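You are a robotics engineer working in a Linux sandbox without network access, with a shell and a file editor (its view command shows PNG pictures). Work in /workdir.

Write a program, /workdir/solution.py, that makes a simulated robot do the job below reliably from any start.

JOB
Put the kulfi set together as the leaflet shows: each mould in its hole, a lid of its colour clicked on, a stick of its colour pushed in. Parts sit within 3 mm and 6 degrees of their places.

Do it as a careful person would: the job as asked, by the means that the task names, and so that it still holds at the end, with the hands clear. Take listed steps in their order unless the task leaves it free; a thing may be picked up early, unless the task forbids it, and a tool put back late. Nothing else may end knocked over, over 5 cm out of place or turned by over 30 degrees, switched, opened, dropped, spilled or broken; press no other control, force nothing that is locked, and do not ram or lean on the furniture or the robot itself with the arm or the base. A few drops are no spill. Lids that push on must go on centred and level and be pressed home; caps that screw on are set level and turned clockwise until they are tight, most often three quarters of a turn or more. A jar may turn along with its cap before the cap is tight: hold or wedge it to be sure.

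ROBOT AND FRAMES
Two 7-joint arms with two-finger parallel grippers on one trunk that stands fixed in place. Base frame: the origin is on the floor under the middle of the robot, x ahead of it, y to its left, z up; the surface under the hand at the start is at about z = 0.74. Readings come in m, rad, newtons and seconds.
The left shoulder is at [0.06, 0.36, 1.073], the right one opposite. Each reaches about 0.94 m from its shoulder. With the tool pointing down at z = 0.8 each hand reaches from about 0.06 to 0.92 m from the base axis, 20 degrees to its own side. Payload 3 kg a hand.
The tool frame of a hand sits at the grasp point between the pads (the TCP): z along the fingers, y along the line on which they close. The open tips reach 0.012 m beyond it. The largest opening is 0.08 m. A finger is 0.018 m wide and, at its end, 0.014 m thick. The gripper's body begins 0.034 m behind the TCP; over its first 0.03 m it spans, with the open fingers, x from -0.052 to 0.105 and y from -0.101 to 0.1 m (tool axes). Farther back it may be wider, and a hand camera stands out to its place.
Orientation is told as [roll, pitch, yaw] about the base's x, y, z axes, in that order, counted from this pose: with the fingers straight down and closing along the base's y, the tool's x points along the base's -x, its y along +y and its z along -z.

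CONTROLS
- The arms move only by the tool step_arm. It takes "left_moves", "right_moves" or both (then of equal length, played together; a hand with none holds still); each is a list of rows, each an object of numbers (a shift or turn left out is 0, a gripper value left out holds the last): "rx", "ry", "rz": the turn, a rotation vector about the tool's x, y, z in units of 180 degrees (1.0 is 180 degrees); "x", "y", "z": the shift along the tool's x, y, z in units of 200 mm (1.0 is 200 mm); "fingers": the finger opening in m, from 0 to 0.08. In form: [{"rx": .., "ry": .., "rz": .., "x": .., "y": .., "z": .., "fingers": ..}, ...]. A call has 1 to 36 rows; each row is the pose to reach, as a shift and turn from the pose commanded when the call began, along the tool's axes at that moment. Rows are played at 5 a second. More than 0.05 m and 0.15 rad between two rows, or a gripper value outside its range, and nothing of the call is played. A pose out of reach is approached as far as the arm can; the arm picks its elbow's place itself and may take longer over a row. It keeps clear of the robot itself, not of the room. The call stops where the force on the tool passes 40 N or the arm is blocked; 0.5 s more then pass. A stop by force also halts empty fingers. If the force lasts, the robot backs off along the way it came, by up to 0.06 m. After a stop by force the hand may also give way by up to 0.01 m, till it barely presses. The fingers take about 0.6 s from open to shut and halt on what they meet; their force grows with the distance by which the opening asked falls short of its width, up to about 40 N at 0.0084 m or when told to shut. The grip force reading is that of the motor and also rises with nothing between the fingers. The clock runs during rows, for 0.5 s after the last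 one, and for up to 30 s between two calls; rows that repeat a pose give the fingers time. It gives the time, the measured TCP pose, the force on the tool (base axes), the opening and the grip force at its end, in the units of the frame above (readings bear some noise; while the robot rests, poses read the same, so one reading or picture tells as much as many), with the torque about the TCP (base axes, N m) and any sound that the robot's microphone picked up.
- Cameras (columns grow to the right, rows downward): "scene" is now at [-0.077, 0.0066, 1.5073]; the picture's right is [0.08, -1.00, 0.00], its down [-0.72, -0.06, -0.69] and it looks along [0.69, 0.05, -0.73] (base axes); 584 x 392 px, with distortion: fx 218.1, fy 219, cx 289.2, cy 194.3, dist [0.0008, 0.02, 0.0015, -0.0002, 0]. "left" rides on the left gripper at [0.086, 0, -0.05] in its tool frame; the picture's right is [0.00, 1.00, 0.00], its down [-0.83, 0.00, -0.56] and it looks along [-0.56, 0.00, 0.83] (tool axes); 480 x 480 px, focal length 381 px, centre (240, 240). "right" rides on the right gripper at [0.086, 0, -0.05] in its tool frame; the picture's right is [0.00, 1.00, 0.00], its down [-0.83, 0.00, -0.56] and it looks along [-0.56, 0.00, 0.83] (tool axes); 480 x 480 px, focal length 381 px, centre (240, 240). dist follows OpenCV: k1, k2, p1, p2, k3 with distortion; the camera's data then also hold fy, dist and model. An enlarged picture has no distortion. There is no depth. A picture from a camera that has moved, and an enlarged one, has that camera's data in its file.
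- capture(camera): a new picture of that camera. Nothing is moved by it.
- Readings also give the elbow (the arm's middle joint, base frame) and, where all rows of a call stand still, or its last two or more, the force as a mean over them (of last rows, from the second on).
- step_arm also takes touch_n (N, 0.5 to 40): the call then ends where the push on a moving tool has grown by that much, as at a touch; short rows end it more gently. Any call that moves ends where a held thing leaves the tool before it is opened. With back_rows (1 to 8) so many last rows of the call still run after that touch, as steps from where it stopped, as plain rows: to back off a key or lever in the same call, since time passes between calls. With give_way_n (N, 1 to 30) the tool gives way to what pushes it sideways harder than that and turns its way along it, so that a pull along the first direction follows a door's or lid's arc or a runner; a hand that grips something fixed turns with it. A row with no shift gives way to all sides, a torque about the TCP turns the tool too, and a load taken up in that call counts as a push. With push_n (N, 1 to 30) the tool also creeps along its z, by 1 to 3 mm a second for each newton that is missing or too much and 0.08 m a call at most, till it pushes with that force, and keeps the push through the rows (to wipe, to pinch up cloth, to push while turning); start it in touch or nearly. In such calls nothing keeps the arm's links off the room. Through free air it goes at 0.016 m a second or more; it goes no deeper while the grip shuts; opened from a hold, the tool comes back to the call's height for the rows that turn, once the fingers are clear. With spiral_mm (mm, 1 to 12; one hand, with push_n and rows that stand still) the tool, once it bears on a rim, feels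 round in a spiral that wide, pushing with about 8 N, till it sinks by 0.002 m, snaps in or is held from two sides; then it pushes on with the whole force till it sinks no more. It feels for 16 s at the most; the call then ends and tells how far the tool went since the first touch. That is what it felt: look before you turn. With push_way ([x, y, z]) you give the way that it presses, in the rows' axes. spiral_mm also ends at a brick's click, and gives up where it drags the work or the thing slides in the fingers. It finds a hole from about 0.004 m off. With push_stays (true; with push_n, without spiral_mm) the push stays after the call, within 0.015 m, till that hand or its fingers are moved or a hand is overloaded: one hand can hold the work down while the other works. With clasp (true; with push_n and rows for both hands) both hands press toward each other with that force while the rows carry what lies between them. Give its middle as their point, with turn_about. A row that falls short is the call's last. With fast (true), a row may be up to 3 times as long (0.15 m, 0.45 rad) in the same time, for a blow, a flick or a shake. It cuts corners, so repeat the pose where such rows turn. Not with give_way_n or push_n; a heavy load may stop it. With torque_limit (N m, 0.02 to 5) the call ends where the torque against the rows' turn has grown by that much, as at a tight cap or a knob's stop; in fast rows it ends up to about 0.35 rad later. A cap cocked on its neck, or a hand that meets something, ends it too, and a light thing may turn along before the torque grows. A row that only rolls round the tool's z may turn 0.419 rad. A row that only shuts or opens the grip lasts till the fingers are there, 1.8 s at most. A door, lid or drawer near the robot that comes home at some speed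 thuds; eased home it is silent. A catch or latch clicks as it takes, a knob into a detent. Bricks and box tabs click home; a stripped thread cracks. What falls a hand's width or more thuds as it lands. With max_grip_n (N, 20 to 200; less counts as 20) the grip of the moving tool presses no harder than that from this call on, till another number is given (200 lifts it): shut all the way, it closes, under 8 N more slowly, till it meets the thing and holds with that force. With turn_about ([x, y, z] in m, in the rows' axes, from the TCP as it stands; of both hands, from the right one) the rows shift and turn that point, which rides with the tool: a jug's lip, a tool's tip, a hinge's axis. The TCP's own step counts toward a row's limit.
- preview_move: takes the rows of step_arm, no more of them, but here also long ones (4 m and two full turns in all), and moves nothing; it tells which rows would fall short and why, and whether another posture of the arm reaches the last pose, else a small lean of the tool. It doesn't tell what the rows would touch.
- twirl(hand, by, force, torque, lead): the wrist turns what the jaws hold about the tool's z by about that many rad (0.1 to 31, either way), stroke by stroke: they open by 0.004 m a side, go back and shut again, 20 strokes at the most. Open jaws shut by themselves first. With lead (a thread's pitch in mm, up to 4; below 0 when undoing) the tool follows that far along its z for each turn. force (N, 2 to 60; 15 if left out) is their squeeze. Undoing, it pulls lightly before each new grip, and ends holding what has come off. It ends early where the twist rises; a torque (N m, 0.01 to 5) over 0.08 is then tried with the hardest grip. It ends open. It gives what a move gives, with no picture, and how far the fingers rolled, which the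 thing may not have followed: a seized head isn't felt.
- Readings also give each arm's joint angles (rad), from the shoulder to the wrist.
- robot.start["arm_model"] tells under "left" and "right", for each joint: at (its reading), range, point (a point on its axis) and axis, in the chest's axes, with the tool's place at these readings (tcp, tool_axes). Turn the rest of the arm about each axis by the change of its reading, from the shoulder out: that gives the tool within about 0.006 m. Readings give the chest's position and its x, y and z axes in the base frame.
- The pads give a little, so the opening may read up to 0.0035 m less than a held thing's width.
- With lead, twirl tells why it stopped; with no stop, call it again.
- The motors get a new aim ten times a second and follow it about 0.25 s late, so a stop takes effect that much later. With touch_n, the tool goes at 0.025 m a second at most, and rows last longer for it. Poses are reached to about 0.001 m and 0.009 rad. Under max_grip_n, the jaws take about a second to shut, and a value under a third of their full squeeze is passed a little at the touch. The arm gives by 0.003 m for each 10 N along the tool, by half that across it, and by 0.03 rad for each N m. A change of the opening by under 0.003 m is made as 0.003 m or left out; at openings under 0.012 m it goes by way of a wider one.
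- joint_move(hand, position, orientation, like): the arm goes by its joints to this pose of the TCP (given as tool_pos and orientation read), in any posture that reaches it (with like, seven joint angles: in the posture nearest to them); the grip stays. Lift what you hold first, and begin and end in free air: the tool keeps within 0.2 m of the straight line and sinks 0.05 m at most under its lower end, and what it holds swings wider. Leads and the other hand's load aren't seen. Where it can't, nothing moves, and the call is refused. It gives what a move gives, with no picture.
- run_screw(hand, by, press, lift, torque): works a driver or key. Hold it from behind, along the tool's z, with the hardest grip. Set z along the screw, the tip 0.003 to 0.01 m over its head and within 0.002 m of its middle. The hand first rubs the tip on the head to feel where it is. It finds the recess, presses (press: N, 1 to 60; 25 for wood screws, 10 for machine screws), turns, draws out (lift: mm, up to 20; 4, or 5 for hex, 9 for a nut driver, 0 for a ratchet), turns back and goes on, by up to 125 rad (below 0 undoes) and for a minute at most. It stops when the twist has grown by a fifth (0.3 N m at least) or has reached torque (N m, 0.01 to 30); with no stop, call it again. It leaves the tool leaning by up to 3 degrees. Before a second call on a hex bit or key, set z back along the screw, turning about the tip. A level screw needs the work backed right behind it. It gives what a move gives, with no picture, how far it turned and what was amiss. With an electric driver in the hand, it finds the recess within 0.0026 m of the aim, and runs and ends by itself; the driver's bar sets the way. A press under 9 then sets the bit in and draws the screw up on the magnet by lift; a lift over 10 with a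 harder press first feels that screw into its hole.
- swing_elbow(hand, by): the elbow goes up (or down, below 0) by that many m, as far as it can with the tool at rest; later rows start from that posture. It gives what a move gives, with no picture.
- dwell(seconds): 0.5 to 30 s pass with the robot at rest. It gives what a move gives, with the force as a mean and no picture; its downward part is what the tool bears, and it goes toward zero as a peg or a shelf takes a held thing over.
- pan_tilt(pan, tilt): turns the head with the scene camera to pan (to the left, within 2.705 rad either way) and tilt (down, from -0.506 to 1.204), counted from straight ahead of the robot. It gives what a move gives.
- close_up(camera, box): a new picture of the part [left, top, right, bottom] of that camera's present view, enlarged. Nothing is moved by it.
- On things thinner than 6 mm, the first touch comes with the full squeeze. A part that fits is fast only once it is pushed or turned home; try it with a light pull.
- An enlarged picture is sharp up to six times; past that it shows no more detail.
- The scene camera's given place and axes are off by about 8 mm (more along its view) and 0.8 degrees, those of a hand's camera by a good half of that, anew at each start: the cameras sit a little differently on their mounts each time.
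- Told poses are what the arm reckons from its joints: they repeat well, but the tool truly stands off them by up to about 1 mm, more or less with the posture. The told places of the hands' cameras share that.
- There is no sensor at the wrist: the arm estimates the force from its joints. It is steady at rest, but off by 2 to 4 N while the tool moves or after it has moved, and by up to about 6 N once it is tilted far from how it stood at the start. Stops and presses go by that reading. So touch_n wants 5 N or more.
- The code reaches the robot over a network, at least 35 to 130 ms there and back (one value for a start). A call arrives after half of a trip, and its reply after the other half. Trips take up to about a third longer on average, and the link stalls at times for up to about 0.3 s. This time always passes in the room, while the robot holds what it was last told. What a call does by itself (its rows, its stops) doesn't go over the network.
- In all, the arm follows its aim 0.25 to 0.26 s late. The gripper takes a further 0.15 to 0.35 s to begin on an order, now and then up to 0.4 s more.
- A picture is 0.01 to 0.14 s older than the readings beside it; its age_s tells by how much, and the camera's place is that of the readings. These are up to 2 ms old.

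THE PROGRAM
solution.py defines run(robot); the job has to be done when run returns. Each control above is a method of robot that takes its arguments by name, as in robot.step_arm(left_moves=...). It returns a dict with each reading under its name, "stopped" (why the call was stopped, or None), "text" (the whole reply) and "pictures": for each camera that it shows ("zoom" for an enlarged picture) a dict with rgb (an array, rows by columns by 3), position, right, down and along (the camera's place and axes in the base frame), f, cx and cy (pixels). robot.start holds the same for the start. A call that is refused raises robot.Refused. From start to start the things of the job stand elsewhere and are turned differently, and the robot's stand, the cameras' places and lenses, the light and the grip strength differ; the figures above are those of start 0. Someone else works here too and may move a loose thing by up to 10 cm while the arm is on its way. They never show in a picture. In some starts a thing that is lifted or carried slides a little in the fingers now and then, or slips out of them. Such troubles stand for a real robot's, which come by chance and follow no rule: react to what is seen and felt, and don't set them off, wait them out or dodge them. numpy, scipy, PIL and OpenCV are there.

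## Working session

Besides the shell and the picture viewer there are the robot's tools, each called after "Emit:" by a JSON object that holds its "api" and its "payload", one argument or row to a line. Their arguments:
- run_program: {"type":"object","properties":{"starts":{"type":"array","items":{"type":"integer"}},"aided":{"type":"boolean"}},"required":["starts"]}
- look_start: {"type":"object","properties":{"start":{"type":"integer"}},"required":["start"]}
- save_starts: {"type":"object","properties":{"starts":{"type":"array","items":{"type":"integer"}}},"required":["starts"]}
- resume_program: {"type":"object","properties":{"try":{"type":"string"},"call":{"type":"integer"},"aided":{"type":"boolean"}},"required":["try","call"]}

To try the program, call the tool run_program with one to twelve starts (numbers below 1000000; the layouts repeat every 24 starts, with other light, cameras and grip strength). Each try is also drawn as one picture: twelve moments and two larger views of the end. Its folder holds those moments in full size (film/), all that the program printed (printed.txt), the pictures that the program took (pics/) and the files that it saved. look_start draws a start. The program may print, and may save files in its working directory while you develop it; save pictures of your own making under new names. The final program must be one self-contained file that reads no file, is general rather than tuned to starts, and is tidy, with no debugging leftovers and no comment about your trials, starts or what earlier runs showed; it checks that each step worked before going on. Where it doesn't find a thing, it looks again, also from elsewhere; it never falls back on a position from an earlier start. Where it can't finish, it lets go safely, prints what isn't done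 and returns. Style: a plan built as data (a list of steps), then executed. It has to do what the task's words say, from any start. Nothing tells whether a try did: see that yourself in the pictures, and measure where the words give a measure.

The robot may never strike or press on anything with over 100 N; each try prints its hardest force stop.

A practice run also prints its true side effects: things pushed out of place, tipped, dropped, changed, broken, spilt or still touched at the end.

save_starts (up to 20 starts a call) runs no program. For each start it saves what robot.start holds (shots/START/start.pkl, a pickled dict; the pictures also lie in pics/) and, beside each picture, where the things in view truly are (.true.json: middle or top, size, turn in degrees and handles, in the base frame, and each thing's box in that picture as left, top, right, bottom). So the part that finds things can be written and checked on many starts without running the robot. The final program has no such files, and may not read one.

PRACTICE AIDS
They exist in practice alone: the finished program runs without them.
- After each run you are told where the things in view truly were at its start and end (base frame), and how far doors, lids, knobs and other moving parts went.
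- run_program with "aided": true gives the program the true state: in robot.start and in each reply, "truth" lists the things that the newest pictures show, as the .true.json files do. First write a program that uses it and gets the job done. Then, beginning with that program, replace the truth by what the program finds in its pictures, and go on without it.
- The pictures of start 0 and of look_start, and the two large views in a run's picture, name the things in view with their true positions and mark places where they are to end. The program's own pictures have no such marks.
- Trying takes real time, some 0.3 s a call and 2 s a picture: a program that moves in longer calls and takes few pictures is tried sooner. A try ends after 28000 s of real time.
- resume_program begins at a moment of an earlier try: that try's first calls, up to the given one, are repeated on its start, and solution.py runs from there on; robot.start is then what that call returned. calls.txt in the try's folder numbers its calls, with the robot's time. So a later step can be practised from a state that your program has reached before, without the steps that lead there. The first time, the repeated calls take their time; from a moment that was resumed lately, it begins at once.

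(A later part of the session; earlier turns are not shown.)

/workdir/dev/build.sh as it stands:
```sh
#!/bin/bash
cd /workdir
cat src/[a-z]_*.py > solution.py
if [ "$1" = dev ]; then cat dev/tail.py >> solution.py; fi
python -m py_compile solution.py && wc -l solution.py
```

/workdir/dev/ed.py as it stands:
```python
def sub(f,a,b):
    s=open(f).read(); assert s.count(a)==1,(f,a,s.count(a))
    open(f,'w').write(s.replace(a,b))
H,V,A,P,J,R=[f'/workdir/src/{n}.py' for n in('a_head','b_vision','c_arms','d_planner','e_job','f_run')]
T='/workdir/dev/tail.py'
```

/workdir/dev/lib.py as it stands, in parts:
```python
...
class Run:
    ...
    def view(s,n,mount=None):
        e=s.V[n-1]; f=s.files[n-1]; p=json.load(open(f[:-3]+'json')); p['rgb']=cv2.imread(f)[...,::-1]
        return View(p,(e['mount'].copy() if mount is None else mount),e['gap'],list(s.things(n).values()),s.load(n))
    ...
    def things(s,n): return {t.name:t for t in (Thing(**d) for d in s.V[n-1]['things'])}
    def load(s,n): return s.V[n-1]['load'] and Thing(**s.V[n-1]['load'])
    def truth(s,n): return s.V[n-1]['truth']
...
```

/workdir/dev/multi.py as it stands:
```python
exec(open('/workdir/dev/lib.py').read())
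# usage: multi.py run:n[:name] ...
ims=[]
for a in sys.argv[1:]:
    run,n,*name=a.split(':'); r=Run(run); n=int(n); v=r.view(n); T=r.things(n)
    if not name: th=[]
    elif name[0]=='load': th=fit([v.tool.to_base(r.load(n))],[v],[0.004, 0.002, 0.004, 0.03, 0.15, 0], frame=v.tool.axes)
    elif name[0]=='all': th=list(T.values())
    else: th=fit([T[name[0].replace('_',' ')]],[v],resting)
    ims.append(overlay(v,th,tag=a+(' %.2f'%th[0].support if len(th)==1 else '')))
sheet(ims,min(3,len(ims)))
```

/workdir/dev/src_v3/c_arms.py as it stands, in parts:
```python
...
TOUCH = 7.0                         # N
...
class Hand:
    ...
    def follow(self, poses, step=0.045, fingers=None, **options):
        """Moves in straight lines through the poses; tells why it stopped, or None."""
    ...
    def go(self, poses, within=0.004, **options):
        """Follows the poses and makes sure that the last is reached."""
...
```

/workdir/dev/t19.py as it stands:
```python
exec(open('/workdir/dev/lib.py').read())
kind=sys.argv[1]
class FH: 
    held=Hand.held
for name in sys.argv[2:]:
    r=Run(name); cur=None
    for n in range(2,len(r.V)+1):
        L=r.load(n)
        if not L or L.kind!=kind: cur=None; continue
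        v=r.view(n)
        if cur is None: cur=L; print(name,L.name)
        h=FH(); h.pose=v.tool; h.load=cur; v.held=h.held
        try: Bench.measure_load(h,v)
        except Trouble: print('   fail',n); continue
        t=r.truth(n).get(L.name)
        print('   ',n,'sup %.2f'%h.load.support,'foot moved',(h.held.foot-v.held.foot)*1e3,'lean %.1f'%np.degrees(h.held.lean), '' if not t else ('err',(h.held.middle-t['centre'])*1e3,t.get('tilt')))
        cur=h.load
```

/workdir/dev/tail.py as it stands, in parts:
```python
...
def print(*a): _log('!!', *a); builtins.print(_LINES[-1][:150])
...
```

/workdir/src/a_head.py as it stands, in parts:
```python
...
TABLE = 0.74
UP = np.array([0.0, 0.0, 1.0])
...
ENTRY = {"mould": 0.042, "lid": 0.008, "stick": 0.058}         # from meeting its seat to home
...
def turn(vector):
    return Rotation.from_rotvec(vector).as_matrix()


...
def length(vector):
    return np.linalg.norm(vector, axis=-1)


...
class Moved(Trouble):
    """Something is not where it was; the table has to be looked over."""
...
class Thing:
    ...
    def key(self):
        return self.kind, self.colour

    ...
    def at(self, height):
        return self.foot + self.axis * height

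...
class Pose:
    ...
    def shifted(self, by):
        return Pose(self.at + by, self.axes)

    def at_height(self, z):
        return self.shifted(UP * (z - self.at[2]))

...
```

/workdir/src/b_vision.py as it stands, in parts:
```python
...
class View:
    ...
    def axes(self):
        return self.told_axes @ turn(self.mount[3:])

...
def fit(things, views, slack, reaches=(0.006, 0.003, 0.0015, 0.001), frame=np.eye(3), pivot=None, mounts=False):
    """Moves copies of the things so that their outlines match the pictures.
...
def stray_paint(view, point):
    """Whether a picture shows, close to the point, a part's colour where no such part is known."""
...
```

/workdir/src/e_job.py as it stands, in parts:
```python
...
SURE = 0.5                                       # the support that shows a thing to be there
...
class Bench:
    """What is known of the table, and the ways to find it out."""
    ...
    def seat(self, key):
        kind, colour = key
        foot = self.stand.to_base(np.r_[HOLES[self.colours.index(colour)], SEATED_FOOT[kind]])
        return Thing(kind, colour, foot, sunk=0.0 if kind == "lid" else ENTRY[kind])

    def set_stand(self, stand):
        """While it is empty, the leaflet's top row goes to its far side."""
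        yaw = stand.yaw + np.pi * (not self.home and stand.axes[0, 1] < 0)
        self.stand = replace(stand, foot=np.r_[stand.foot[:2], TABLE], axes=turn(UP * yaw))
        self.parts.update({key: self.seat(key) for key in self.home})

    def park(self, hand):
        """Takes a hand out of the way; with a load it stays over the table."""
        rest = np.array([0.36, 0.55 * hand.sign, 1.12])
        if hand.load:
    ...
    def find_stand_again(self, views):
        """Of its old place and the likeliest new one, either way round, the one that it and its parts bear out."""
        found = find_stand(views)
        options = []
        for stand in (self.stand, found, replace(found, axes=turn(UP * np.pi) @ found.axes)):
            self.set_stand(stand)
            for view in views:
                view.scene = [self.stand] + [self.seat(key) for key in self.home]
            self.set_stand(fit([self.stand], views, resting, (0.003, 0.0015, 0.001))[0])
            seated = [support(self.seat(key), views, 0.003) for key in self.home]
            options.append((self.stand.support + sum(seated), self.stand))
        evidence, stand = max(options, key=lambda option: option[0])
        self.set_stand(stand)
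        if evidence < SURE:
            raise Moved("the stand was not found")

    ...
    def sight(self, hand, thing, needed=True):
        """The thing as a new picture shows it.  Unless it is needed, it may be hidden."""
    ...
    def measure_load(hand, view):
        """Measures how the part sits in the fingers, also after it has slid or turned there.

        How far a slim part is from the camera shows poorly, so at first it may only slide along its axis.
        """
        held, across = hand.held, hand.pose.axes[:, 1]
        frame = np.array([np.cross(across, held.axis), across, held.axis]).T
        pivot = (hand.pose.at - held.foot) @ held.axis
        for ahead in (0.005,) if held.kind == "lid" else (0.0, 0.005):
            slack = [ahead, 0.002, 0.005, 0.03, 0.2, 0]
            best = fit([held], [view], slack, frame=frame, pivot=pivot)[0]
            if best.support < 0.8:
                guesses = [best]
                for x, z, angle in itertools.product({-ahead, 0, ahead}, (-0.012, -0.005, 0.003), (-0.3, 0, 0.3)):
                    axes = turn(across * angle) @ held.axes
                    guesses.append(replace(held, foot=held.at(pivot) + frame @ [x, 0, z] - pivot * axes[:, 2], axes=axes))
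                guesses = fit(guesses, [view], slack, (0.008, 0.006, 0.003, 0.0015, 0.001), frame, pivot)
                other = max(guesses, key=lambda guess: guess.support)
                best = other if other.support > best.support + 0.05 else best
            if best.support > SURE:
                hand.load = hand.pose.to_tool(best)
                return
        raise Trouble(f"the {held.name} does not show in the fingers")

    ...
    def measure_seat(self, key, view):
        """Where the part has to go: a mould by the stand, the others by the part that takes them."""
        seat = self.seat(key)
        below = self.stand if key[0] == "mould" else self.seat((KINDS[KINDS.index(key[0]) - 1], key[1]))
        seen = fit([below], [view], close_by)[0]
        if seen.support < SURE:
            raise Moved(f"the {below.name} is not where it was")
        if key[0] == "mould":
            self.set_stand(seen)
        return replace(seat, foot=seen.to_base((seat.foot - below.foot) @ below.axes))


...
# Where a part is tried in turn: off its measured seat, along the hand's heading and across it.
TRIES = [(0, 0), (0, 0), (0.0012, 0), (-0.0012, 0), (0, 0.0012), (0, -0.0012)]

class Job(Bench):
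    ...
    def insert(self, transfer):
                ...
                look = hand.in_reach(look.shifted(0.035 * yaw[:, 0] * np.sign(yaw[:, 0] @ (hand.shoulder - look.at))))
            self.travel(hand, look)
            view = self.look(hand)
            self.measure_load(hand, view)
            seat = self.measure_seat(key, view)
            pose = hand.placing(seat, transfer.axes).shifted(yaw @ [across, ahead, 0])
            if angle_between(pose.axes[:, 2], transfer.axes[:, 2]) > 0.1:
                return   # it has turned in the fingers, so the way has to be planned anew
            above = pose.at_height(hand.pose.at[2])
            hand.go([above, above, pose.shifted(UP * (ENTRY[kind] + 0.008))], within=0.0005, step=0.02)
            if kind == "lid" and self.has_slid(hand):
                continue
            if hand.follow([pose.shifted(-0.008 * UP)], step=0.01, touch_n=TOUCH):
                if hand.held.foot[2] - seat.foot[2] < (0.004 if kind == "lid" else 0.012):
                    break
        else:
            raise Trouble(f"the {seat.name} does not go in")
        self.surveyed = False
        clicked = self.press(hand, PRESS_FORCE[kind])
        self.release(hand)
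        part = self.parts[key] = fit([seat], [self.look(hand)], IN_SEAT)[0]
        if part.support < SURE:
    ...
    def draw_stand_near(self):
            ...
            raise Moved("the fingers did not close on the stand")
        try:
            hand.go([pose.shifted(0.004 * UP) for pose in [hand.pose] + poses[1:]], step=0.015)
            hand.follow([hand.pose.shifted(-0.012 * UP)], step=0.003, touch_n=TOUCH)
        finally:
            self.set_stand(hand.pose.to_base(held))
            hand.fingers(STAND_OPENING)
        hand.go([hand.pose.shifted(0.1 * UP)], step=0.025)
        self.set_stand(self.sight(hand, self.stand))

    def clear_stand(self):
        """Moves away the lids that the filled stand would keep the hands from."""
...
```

```bash
cd /workdir && cat > /tmp/e3.py <<'EOF'
exec(open('/workdir/dev/ed.py').read())
sub(J,'''            if best.support < 0.8:
                guesses = [best]
                for x, z, angle in itertools.product({-ahead, 0, ahead}, (-0.012, -0.005, 0.003), (-0.3, 0, 0.3)):
''','''            if best.support < 0.88:
                guesses = []
                for x, z, angle in itertools.product({-ahead, 0, ahead}, (-0.009, 0), np.linspace(-0.45, 0.45, 7)):
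''')
EOF
python /tmp/e3.py
cat > dev/t20.py <<'EOF'
exec(open('/workdir/dev/lib.py').read())
kind=sys.argv[1]
class FH: 
    held=Hand.held
E=[]
for name in sys.argv[2:]:
    r=Run(name); done=set()
    for n in range(3,len(r.V)+1):
        L=r.load(n)
        if not L or L.kind!=kind or L.key in done or r.load(n-1): continue
        done.add(L.key)
        h=FH(); h.load=L
        t0=time.process_time()
        for m in (n,n+1):
            v=r.view(m); h.pose=v.tool; v.held=h.held
            Bench.measure_load(h,v)
        T=r.things(m); tr=r.truth(m)
        below=T['white stand'] if kind=='mould' else T.get(f'{L.colour} '+('lid' if kind=='stick' else 'mould'))
        if below is None or length((below.foot-h.held.foot)[:2])>0.15: continue
        seen=fit([below],[v],close_by)[0]
        t=tr.get(L.name); tm=tr.get('kulfi stand' if kind=='mould' else f'{L.colour} mould')
        if not t or not tm: continue
        a=(h.held.middle-t['centre'])*1e3; b=(seen.middle-tm['centre'])*1e3; b[2]-=41*(kind=='stick')
        E.append((a-b))
        print(name,m,L.name,'sup %.2f %.2f'%(h.load.support,seen.support),'held',a,'seat',b,'rel',(a-b)[:2],'z',(seen.foot-below.foot)[2].round(4)*1e3,'cpu %.1f'%(time.process_time()-t0))
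print(np.mean(E,0),np.std(E,0))
EOF
python dev/t20.py stick 016_start{0,1,2,3,4,5} | cut -c1-170;  python dev/t20.py mould 016_start{0,1,2,3,4,5} | cut -c1-170
```

```text
016_start0 108 green stick sup 0.90 0.90 held [-0.09 -1.35 -1.24] seat [-0.7   0.15 -0.16] rel [ 0.61 -1.49] z -0.2 cpu 0.3
016_start0 114 yellow stick sup 0.91 0.90 held [-0.13 -0.11 -0.24] seat [-0.92  0.75  0.41] rel [ 0.79 -0.86] z 0.4 cpu 0.3
016_start0 120 red stick sup 0.90 0.89 held [-0.12  0.1  -0.6 ] seat [-1.21  0.79 -0.23] rel [ 1.09 -0.69] z -0.2 cpu 0.3
016_start0 126 purple stick sup 0.91 0.88 held [-0.54 -0.43  0.24] seat [-1.28  0.08  0.12] rel [ 0.74 -0.51] z 0.1 cpu 0.3
016_start0 132 pink stick sup 0.90 0.83 held [-0.52  0.24 -0.36] seat [-0.59  0.89  0.3 ] rel [ 0.07 -0.65] z 0.3 cpu 0.3
016_start0 138 blue stick sup 0.91 0.90 held [-0.8  -0.5  -1.23] seat [-0.92  0.65 -0.03] rel [ 0.12 -1.16] z -0.0 cpu 0.3
016_start1 120 green stick sup 0.90 0.91 held [-0.21 -1.99 -0.1 ] seat [-0.93 -2.63 -0.02] rel [0.72 0.64] z -0.0 cpu 0.3
016_start1 126 yellow stick sup 0.90 0.89 held [-0.34 -1.38 -1.34] seat [-0.73 -1.9  -0.4 ] rel [0.39 0.52] z -0.4 cpu 0.3
016_start1 212 red stick sup 0.91 0.88 held [-0.86 -0.45 -0.98] seat [-0.92  0.99  0.05] rel [ 0.06 -1.44] z 0.0 cpu 0.3
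016_start1 218 purple stick sup 0.91 0.90 held [-0.39 -0.89 -1.76] seat [-0.43 -1.5  -0.15] rel [0.04 0.62] z -0.2 cpu 0.3
016_start1 227 pink stick sup 0.90 0.91 held [-0.46 -0.11 -0.37] seat [-1.02  1.19  0.5 ] rel [ 0.56 -1.3 ] z 0.5 cpu 0.3
016_start1 233 blue stick sup 0.91 0.90 held [-0.86  0.31 -0.19] seat [-1.05  1.15  0.21] rel [ 0.19 -0.84] z 0.2 cpu 0.3
016_start2 118 green stick sup 0.89 0.91 held [ 1.13  0.26 -0.44] seat [ 1.17 -1.31 -0.16] rel [-0.04  1.57] z -0.2 cpu 0.3
016_start3 108 green stick sup 0.91 0.89 held [-0.21 -0.55 -1.33] seat [-0.62 -1.76  0.02] rel [0.41 1.22] z 0.0 cpu 0.3
016_start3 117 yellow stick sup 0.91 0.90 held [-0.7  -0.91 -1.42] seat [-0.84  0.2  -0.19] rel [ 0.14 -1.11] z -0.2 cpu 0.3
016_start3 123 red stick sup 0.93 0.91 held [-0.11 -2.14 -1.5 ] seat [-0.82 -0.14 -0.35] rel [ 0.71 -2.  ] z -0.4 cpu 0.3
016_start3 129 purple stick sup 0.92 0.86 held [-0.83 -1.25  0.19] seat [-0.7  -0.53 -0.24] rel [-0.13 -0.72] z -0.2 cpu 0.3
016_start3 135 pink stick sup 0.92 0.86 held [-0.91 -1.43 -1.1 ] seat [-0.9  -0.17  0.38] rel [-0.   -1.26] z 0.4 cpu 0.3
016_start3 141 blue stick sup 0.92 0.90 held [-0.25 -1.89 -1.26] seat [-0.53 -0.76 -0.33] rel [ 0.28 -1.12] z -0.3 cpu 0.3
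016_start4 120 green stick sup 0.90 0.90 held [ 2.13  0.92 -1.85] seat [ 0.96 -0.95  0.47] rel [1.16 1.87] z 0.5 cpu 0.3
016_start4 126 yellow stick sup 0.91 0.88 held [-0.1  -1.78 -0.8 ] seat [-0.74 -0.19  0.18] rel [ 0.64 -1.59] z 0.2 cpu 0.3
016_start4 132 red stick sup 0.91 0.89 held [ 0.58 -2.23 -1.98] seat [-0.89 -0.16  0.18] rel [ 1.47 -2.07] z 0.2 cpu 0.3
016_start4 138 purple stick sup 0.91 0.90 held [ 0.02 -3.54 -1.99] seat [-0.79 -0.19  0.08] rel [ 0.81 -3.36] z 0.1 cpu 0.8
016_start4 144 pink stick sup 0.90 0.89 held [ 1.06 -0.49  0.2 ] seat [ 0.7  -2.05  0.78] rel [0.36 1.56] z 0.8 cpu 0.3
016_start4 150 blue stick sup 0.89 0.88 held [ 1.09 -2.66 -2.48] seat [-0.37 -0.45 -0.05] rel [ 1.46 -2.2 ] z -0.1 cpu 0.3
016_start5 146 green stick sup 0.91 0.91 held [-0.86  2.82 -1.49] seat [-0.98  0.04  0.72] rel [0.12 2.78] z 0.7 cpu 0.3
016_start5 164 yellow stick sup 0.91 0.90 held [-0.39  1.96 -0.92] seat [-2.07 -0.03  0.75] rel [1.68 1.99] z 0.7 cpu 0.3
016_start5 171 red stick sup 0.90 0.88 held [-1.39  1.69 -0.26] seat [-1.14  0.54  0.21] rel [-0.25  1.15] z 0.2 cpu 0.3
016_start5 177 purple stick sup 0.91 0.89 held [-0.66  1.91 -1.06] seat [-1.66  1.    0.43] rel [1.   0.91] z 0.4 cpu 0.3
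016_start5 201 pink stick sup 0.92 0.90 held [ 0.32  0.39 -0.72] seat [-0.05  1.41  0.29] rel [ 0.37 -1.01] z 0.3 cpu 0.3
016_start5 207 blue stick sup 0.91 0.90 held [ 0.34 -0.11 -1.65] seat [-0.57  1.06  0.12] rel [ 0.91 -1.17] z 0.1 cpu 0.3
[ 0.53 -0.38 -1.09] [0.49 1.44 0.71]
016_start0 30 green mould sup 0.91 0.91 held [-0.61  0.71  0.4 ] seat [-1.05  1.23  0.2 ] rel [ 0.44 -0.52] z 0.2 cpu 1.3
016_start0 36 yellow mould sup 0.89 0.93 held [-1.02  0.48  1.05] seat [-0.57  0.86 -0.08] rel [-0.45 -0.38] z -0.1 cpu 0.3
016_start0 42 red mould sup 0.88 0.90 held [-0.57  0.03  0.83] seat [-1.21  0.62  0.31] rel [ 0.64 -0.59] z 0.3 cpu 0.3
016_start0 48 purple mould sup 0.77 0.88 held [-1.    0.2   1.69] seat [-0.9   0.64  0.47] rel [-0.09 -0.44] z 0.5 cpu 1.2
016_start0 54 pink mould sup 0.86 0.89 held [-1.37  0.21  1.09] seat [-1.24  0.24  0.22] rel [-0.13 -0.03] z 0.2 cpu 1.2
016_start0 60 blue mould sup 0.86 0.83 held [-0.46  0.22  1.26] seat [-1.01  0.22  0.08] rel [0.55 0.  ] z 0.1 cpu 1.3
016_start1 42 green mould sup 0.82 0.89 held [-1.01  0.95  1.12] seat [-0.94  1.1   0.28] rel [-0.07 -0.15] z 0.3 cpu 1.2
016_start1 48 yellow mould sup 0.91 0.91 held [-0.6   1.22  1.31] seat [-0.62  1.2   0.7 ] rel [0.02 0.02] z 0.7 cpu 0.3
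016_start1 54 red mould sup 0.90 0.90 held [-0.77  1.56  1.03] seat [-0.82  1.36  0.47] rel [0.05 0.2 ] z 0.5 cpu 1.2
016_start1 60 purple mould sup 0.75 0.80 held [ 0.01 -0.04  2.16] seat [-0.71  0.91  0.4 ] rel [ 0.73 -0.95] z 0.4 cpu 2.2
016_start1 66 pink mould sup 0.85 0.82 held [-1.08  2.05  1.2 ] seat [-1.01  1.17  0.19] rel [-0.07  0.88] z 0.2 cpu 1.3
016_start1 72 blue mould sup 0.84 0.70 held [-0.39  1.09  0.98] seat [-1.25  1.21  0.48] rel [ 0.86 -0.12] z 0.5 cpu 2.2
016_start2 36 green mould sup 0.91 0.92 held [ 0.67 -0.67  0.55] seat [ 0.7  -1.61  0.68] rel [-0.03  0.94] z 0.7 cpu 1.2
016_start2 42 yellow mould sup 0.88 0.93 held [-0.95 -0.98  0.81] seat [-0.31 -0.73  0.92] rel [-0.65 -0.25] z 0.9 cpu 1.3
016_start2 48 red mould sup 0.91 0.92 held [-0.43 -1.25  0.11] seat [-0.47 -0.66  0.97] rel [ 0.04 -0.59] z 1.0 cpu 0.3
016_start2 54 purple mould sup 0.80 0.84 held [-0.07 -3.28  0.82] seat [-0.66 -0.98  0.7 ] rel [ 0.59 -2.31] z 0.7 cpu 1.2
016_start2 60 pink mould sup 0.86 0.86 held [-1.36 -0.55  1.08] seat [-0.35 -0.74  0.66] rel [-1.01  0.19] z 0.7 cpu 1.2
016_start2 66 blue mould sup 0.89 0.74 held [-0.79 -1.47  0.91] seat [-1.32 -1.14  0.69] rel [ 0.53 -0.33] z 0.7 cpu 0.3
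016_start3 30 green mould sup 0.79 0.90 held [-1.73  1.44 10.54] seat [-1.12  0.13  0.35] rel [-0.61  1.3 ] z 0.4 cpu 1.8
016_start3 36 yellow mould sup 0.91 0.92 held [-0.92 -0.4   0.93] seat [-1.04 -0.15  0.32] rel [ 0.12 -0.26] z 0.3 cpu 1.2
016_start3 42 red mould sup 0.91 0.92 held [-0.45 -0.17  0.95] seat [-0.72 -0.3   0.42] rel [0.28 0.12] z 0.4 cpu 0.3
016_start3 48 purple mould sup 0.83 0.89 held [-0.7  -2.85  1.01] seat [-0.39 -2.02  0.31] rel [-0.32 -0.83] z 0.3 cpu 2.1
016_start3 54 pink mould sup 0.89 0.86 held [-0.78 -1.86  1.46] seat [-0.28 -1.86  0.53] rel [-0.5 -0. ] z 0.5 cpu 0.3
016_start3 60 blue mould sup 0.77 0.81 held [-1.16 -0.93  1.91] seat [-0.89 -0.15  0.53] rel [-0.27 -0.77] z 0.5 cpu 1.2
016_start4 42 green mould sup 0.86 0.91 held [ 0.35 -1.45 -0.6 ] seat [-0.42 -0.76  0.53] rel [ 0.77 -0.7 ] z 0.5 cpu 1.2
016_start4 48 yellow mould sup 0.89 0.92 held [-0.83 -0.91  0.6 ] seat [-0.69 -0.93  0.44] rel [-0.14  0.02] z 0.4 cpu 0.3
016_start4 54 red mould sup 0.82 0.91 held [ 0.05 -1.64 -0.52] seat [-0.29  0.04  0.41] rel [ 0.34 -1.67] z 0.4 cpu 1.3
016_start4 60 purple mould sup 0.72 0.83 held [ 0.12 -2.1   0.2 ] seat [-0.63 -0.08  0.36] rel [ 0.75 -2.03] z 0.4 cpu 1.3
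016_start4 66 pink mould sup 0.78 0.90 held [ 0.03 -1.06  1.31] seat [ 0.13 -0.59  0.45] rel [-0.09 -0.47] z 0.5 cpu 1.2
016_start4 72 blue mould sup 0.81 0.74 held [ 0.83 -2.35  0.56] seat [-0.06 -0.63  0.43] rel [ 0.89 -1.72] z 0.4 cpu 1.2
016_start5 30 green mould sup 0.91 0.90 held [0.17 0.64 0.87] seat [0.18 1.21 0.54] rel [-0.   -0.57] z 0.5 cpu 1.3
016_start5 36 yellow mould sup 0.91 0.92 held [-0.88  1.81  0.56] seat [-1.71  0.88  1.13] rel [0.83 0.93] z 1.1 cpu 0.3
016_start5 42 red mould sup 0.91 0.87 held [-0.19  1.34  1.22] seat [-1.21  0.84  0.29] rel [1.02 0.5 ] z 0.3 cpu 0.3
016_start5 48 purple mould sup 0.83 0.88 held [0.61 0.17 1.25] seat [-0.37  1.35  0.31] rel [ 0.98 -1.18] z 0.3 cpu 1.2
016_start5 54 pink mould sup 0.91 0.81 held [0.2  0.37 0.57] seat [-0.69  0.79  0.29] rel [ 0.88 -0.42] z 0.3 cpu 0.3
016_start5 60 blue mould sup 0.82 0.67 held [-0.11  0.44  1.42] seat [-0.69  0.56  1.43] rel [ 0.58 -0.12] z 1.4 cpu 1.2
[ 0.21 -0.34  0.7 ] [0.52 0.78 1.73]
```

```bash
cd /workdir && grep -n -A12 "PICK green mould" runs/016_start3/log.txt | cut -c1-170 | head -30; python dev/t19.py mould 016_start3 | head -8; python dev/multi.py 016_start3:28 016_start3:29:load 016_start3:30:load
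```

```text
10:[110s p25] PICK green mould left cost 0.07 w 42 at [845.7 198.3 740. ] lean 0 yaw -30 tilt 10
11-[113s p26]    sight green mould sup 0.84 shift [ 0.   1.3 -0.4] err[-1.3 -0.4 -0.4]
12-[117s p27]    sight green mould sup 0.90 shift [0.2 0.2 0.3] err[-1.1 -0.2 -0. ]
13-[119s p28]    sight green mould sup 0.91 shift [-0.8  0.2  1.6] err[-1.9 -0.   1.6]
14-[122s p29]    load sup 0.91 moved 0.0 foot [13.6  0.3 68.8] axis [-10.   -0.2] err[-3.   0.7  1.1]
15-[122s p29]  INSERT cost 0.06 [744.2  -5.6 748. ] yaw -70 tilt 10
16-[126s p30]    load sup 0.91 moved 0.0 foot [13.6  0.3 68.8] axis [-10.   -0.2] err[-1.7  1.2  1.3]
17-[126s p30]    seat off [0.  0.  0.4] 
18-[132s p30]    stop touch 7.0 heard None z 0.8198 F [0.8, 0.2, -0.8] gap 0.0399
19-[134s p30]    stop touch 10 heard None z 0.8198 F [0.4, 0.6, -0.6] gap 0.0399
20-[136s p31]    seated sup 0.93 [ 0.2 -0.4  0.4] lean 0.4
21-[136s p31] PICK yellow mould left cost 0.00 w 42 at [641.2 312.1 740. ] lean 0 yaw -50 tilt -0
22-[140s p32]    sight yellow mould sup 0.94 shift [0.2 0.8 0.5] err[-0.5 -0.1  0.5]
016_start3 green mould
    29 sup 0.79 foot moved [ 0.45 -0.29  7.48] lean 0.5 ('err', array([-2.84,  0.52,  8.6 ]), 0)
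    30 sup 0.79 foot moved [-0.58  1.12  1.71] lean 0.7 ('err', array([-1.73,  1.44, 10.54]), 0)
016_start3 yellow mould
    35 sup 0.91 foot moved [ 0.85 -1.25  1.34] lean 1.2 ('err', array([-0.51, -0.59,  0.75]), 0)
    36 sup 0.91 foot moved [ 0.2  -0.34  0.14] lean 3.4 ('err', array([-0.92, -0.4 ,  0.93]), 2)
016_start3 red mould
    41 sup 0.91 foot moved [ 1.35 -1.24  0.78] lean 1.5 ('err', array([-0.69, -0.74,  0.51]), 0)
```

View /workdir/dev/v.png

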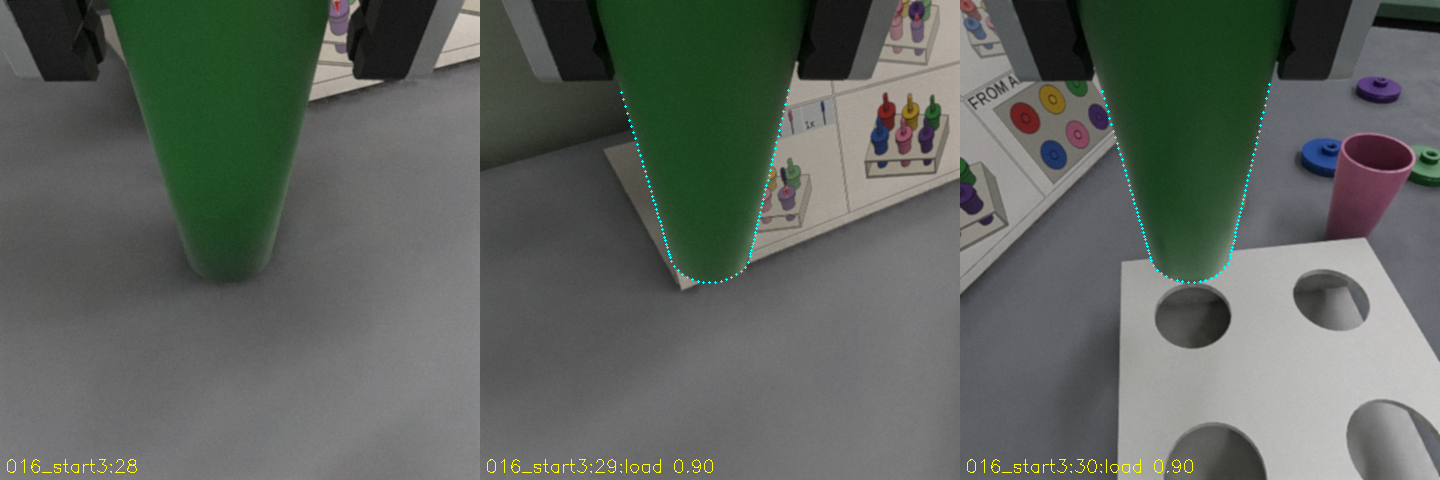

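```bash
cd /workdir && cat > /tmp/e4.py <<'EOF'
exec(open('/workdir/dev/ed.py').read())
sub(J,'''best = fit([held], [view], slack, frame=frame, pivot=pivot)[0]''','''best = fit([held], [view], slack, (0.002, 0.0015, 0.001, 0.001), frame, pivot)[0]''')
sub(J,'''                best = other if other.support > best.support + 0.05 else best
''','''                # A glossy mould fades into what lies behind it, so there only a far better fit counts.
                if other.support > best.support + (0.12 if held.kind == "mould" else 0.02):
                    best = other
''')
# stand orientation
sub(J,'''    def set_stand(self, stand):
        """While it is empty, the leaflet's top row goes to its far side."""
        yaw = stand.yaw + np.pi * (not self.home and stand.axes[0, 1] < 0)
        self.stand = replace(stand, foot=np.r_[stand.foot[:2], TABLE], axes=turn(UP * yaw))
        self.parts.update({key: self.seat(key) for key in self.home})
''','''    def set_stand(self, stand):
        self.stand = replace(stand, foot=np.r_[stand.foot[:2], TABLE], axes=turn(UP * stand.yaw))
        self.parts.update({key: self.seat(key) for key in self.home})

    def face_stand(self):
        """The empty stand is alike both ways round: the leaflet's top row is to go to its far side."""
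        if not self.home and self.stand.axes[0, 1] < 0:
            self.set_stand(replace(self.stand, axes=turn(UP * np.pi) @ self.stand.axes))
''')
sub(J,'''        self.set_stand(stand)
        if evidence < SURE:''','''        self.set_stand(stand)
        self.face_stand()
        if evidence < SURE:''')
sub(J,'''        self.set_stand(self.sight(hand, self.stand))
''','''        self.set_stand(self.sight(hand, self.stand))
        self.face_stand()
''')
sub(J,'''        if key[0] == "mould":
            self.set_stand(seen)
''','''        if not self.surveyed and stray_paint(view, seat.middle):
            raise Moved(f"something has come near the seat of the {seat.name}")
        if key[0] == "mould":
            self.set_stand(seen)
''')
sub(J,'''TRIES = [(0, 0), (0, 0), (0.0012, 0), (-0.0012, 0), (0, 0.0012), (0, -0.0012)]''',
'''TRIES = 0.0015 * np.array([(0, 0), (0, 0), (1, 0), (-1, 0), (0, 1), (0, -1), (2, 0), (-2, 0)])''')
sub(J,'''            above = pose.at_height(hand.pose.at[2])
            hand.go([above, above, pose.shifted(UP * (ENTRY[kind] + 0.008))], within=0.0005, step=0.02)
''','''            hover = pose.shifted(UP * (ENTRY[kind] + 0.008))
            hand.go([pose.at_height(hand.pose.at[2])], step=0.02)
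            if hand.follow([hover], touch_n=TOUCH):
                continue
            hand.go([hover], within=0.0005)
''')
EOF
python /tmp/e4.py; python dev/t20.py mould 016_start{0,1,2,3,4,5} | cut -c1-170 | awk 'NR%3==1 || /^\[/'; python dev/t20.py stick 016_start{0,1,2,3,4,5} | tail -1;
```

```text
016_start0 30 green mould sup 0.81 0.91 held [-0.99  0.72  1.28] seat [-1.05  1.23  0.2 ] rel [ 0.06 -0.5 ] z 0.2 cpu 1.3
016_start0 48 purple mould sup 0.79 0.88 held [-1.    0.21  1.68] seat [-0.9   0.64  0.47] rel [-0.1  -0.43] z 0.5 cpu 1.3
016_start1 42 green mould sup 0.83 0.88 held [-0.98  0.92  1.15] seat [-0.94  1.1   0.28] rel [-0.04 -0.18] z 0.3 cpu 1.3
016_start1 60 purple mould sup 0.75 0.80 held [ 0.01 -0.03  2.15] seat [-0.71  0.91  0.4 ] rel [ 0.72 -0.93] z 0.4 cpu 2.7
016_start2 36 green mould sup 0.85 0.92 held [ 0.71 -0.54  0.66] seat [ 0.7  -1.61  0.68] rel [0.02 1.06] z 0.7 cpu 2.6
016_start2 54 purple mould sup 0.75 0.84 held [-0.38 -3.03  1.17] seat [-0.66 -0.98  0.7 ] rel [ 0.28 -2.06] z 0.7 cpu 1.4
016_start3 30 green mould sup 0.80 0.89 held [-1.31  0.7   5.61] seat [-1.12  0.13  0.35] rel [-0.19  0.57] z 0.4 cpu 2.3
016_start3 48 purple mould sup 0.83 0.90 held [-0.84 -2.15  1.53] seat [-0.39 -2.02  0.31] rel [-0.45 -0.13] z 0.3 cpu 2.3
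016_start4 42 green mould sup 0.86 0.91 held [ 0.36 -1.43 -0.61] seat [-0.42 -0.76  0.53] rel [ 0.78 -0.68] z 0.5 cpu 1.3
016_start4 60 purple mould sup 0.72 0.83 held [ 0.11 -2.11  0.21] seat [-0.63 -0.08  0.36] rel [ 0.74 -2.04] z 0.4 cpu 1.2
016_start5 30 green mould sup 0.91 0.90 held [0.23 0.63 0.89] seat [0.18 1.21 0.54] rel [ 0.06 -0.58] z 0.5 cpu 1.2
016_start5 48 purple mould sup 0.84 0.88 held [0.57 0.13 1.28] seat [-0.37  1.35  0.31] rel [ 0.94 -1.22] z 0.3 cpu 1.2
[ 0.21 -0.36  0.64] [0.5  0.72 1.03]
[ 0.53 -0.38 -1.1 ] [0.49 1.44 0.71]
```

```bash
cd /workdir && cat > /tmp/e5.py <<'EOF'
exec(open('/workdir/dev/ed.py').read())
sub(J,'''< (0.004 if kind == "lid" else 0.012):''','''< ENTRY[kind] / 2:''')
EOF
python /tmp/e5.py
cat > dev/t21.py <<'EOF'
exec(open('/workdir/dev/lib.py').read())
for name in sys.argv[1:]:
    r=Run(name); c=0
    for n in range(3,len(r.V)+1):
        L=r.load(n)
        if not L or not r.load(n-1) or r.load(n-2): continue
        v=r.view(n); T=r.things(n); c+=1
        p=v.held.middle
        if stray_paint(v,p): print(name,n,L.name,'STRAY')
    print(name,c)
EOF
python dev/t21.py 016_start{0,1,2,3,4,5}; dev/build.sh dev
```

```text
016_start0 18
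016_start1 22
016_start2 17
016_start3 18
016_start4 18
016_start5 42 red mould STRAY
016_start5 60 blue mould STRAY
016_start5 75 blue mould STRAY
016_start5 23
1791 solution.py
```

```bash
cd /workdir && python dev/multi.py 016_start5:42:all 016_start5:60:all 016_start5:75:all; grep -n "p4[0-4]\]\|p6[0-2]\]\|p7[3-7]\]" runs/016_start5/log.txt | cut -c1-160
```

```text
36:[188s p40]    sight red mould sup 0.94 shift [-0.6  0.2 -0.8] err[-0.4  0.8 -0.5]
37:[191s p41]    load sup 0.92 moved 3.5 foot [ 3.7  0.1 74. ] axis [-6.8 -0.1] err[ 1.8 -2.7 -2.9]
38:[191s p41]  INSERT cost 0.04 [737.3 -30.2 748. ] yaw -40 tilt 7
39:[194s p42]    load sup 0.92 moved 0.0 foot [ 3.7  0.1 74. ] axis [-6.8 -0.1] err[ 2.8 -1.1 -2.3]
40:[194s p42]    seat off [-0.   0.   0.3] 
41:[198s p42]    stop touch 7.0 heard None z 0.8203 F [2.8, -0.2, 0.4] gap 0.0396
42:[200s p42]    stop touch 10 heard None z 0.8200 F [2.6, -2.7, -1.4] gap 0.0396
43:[203s p43]    seated sup 0.94 [-0.2  1.  -1.6] lean 0.8
44:[203s p43] PICK purple mould left cost 0.00 w 42 at [784.5 218.1 740. ] lean 0 yaw -60 tilt -0
45:[206s p44]    sight purple mould sup 0.89 shift [ 0.2 -0.9  0.1] err[-0.3  1.2  0.1]
72:[268s p60]    load sup 0.91 moved 0.0 foot [-2.6 -0.8 75.4] axis [-1.7  0.6] err[ 2.4 -1.5 -2.9]
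73:[268s p60]    seat off [-0.   0.   1.4] 
74:[273s p60]    stop touch 7.0 heard None z 0.8572 F [2.0, -0.6, -0.1] gap 0.0396
75:[275s p61]    load sup 0.91 moved 4.4 foot [-5.4  0.  72.1] axis [ 2.6 -0.1] err[ 2.4 -1.3  0.3]
76:[275s p61]    seat off [ 0.  -0.   0.8] 
77:[282s p61]    stop touch 7.0 heard None z 0.8510 F [0.9, -1.0, 0.1] gap 0.0391
78:[284s p62]    load sup 0.80 moved 9.5 foot [-10.6   1.1  64.2] axis [10.2 -1. ] err[0.5 0.  4.1]
79:[284s p62]    seat off [0.  0.  0.7] 
80:[284s p62]  INSERT cost 0.28 [735.2  42.5 748. ] yaw -130 tilt -10
86:[327s p73] FIND ALL
```

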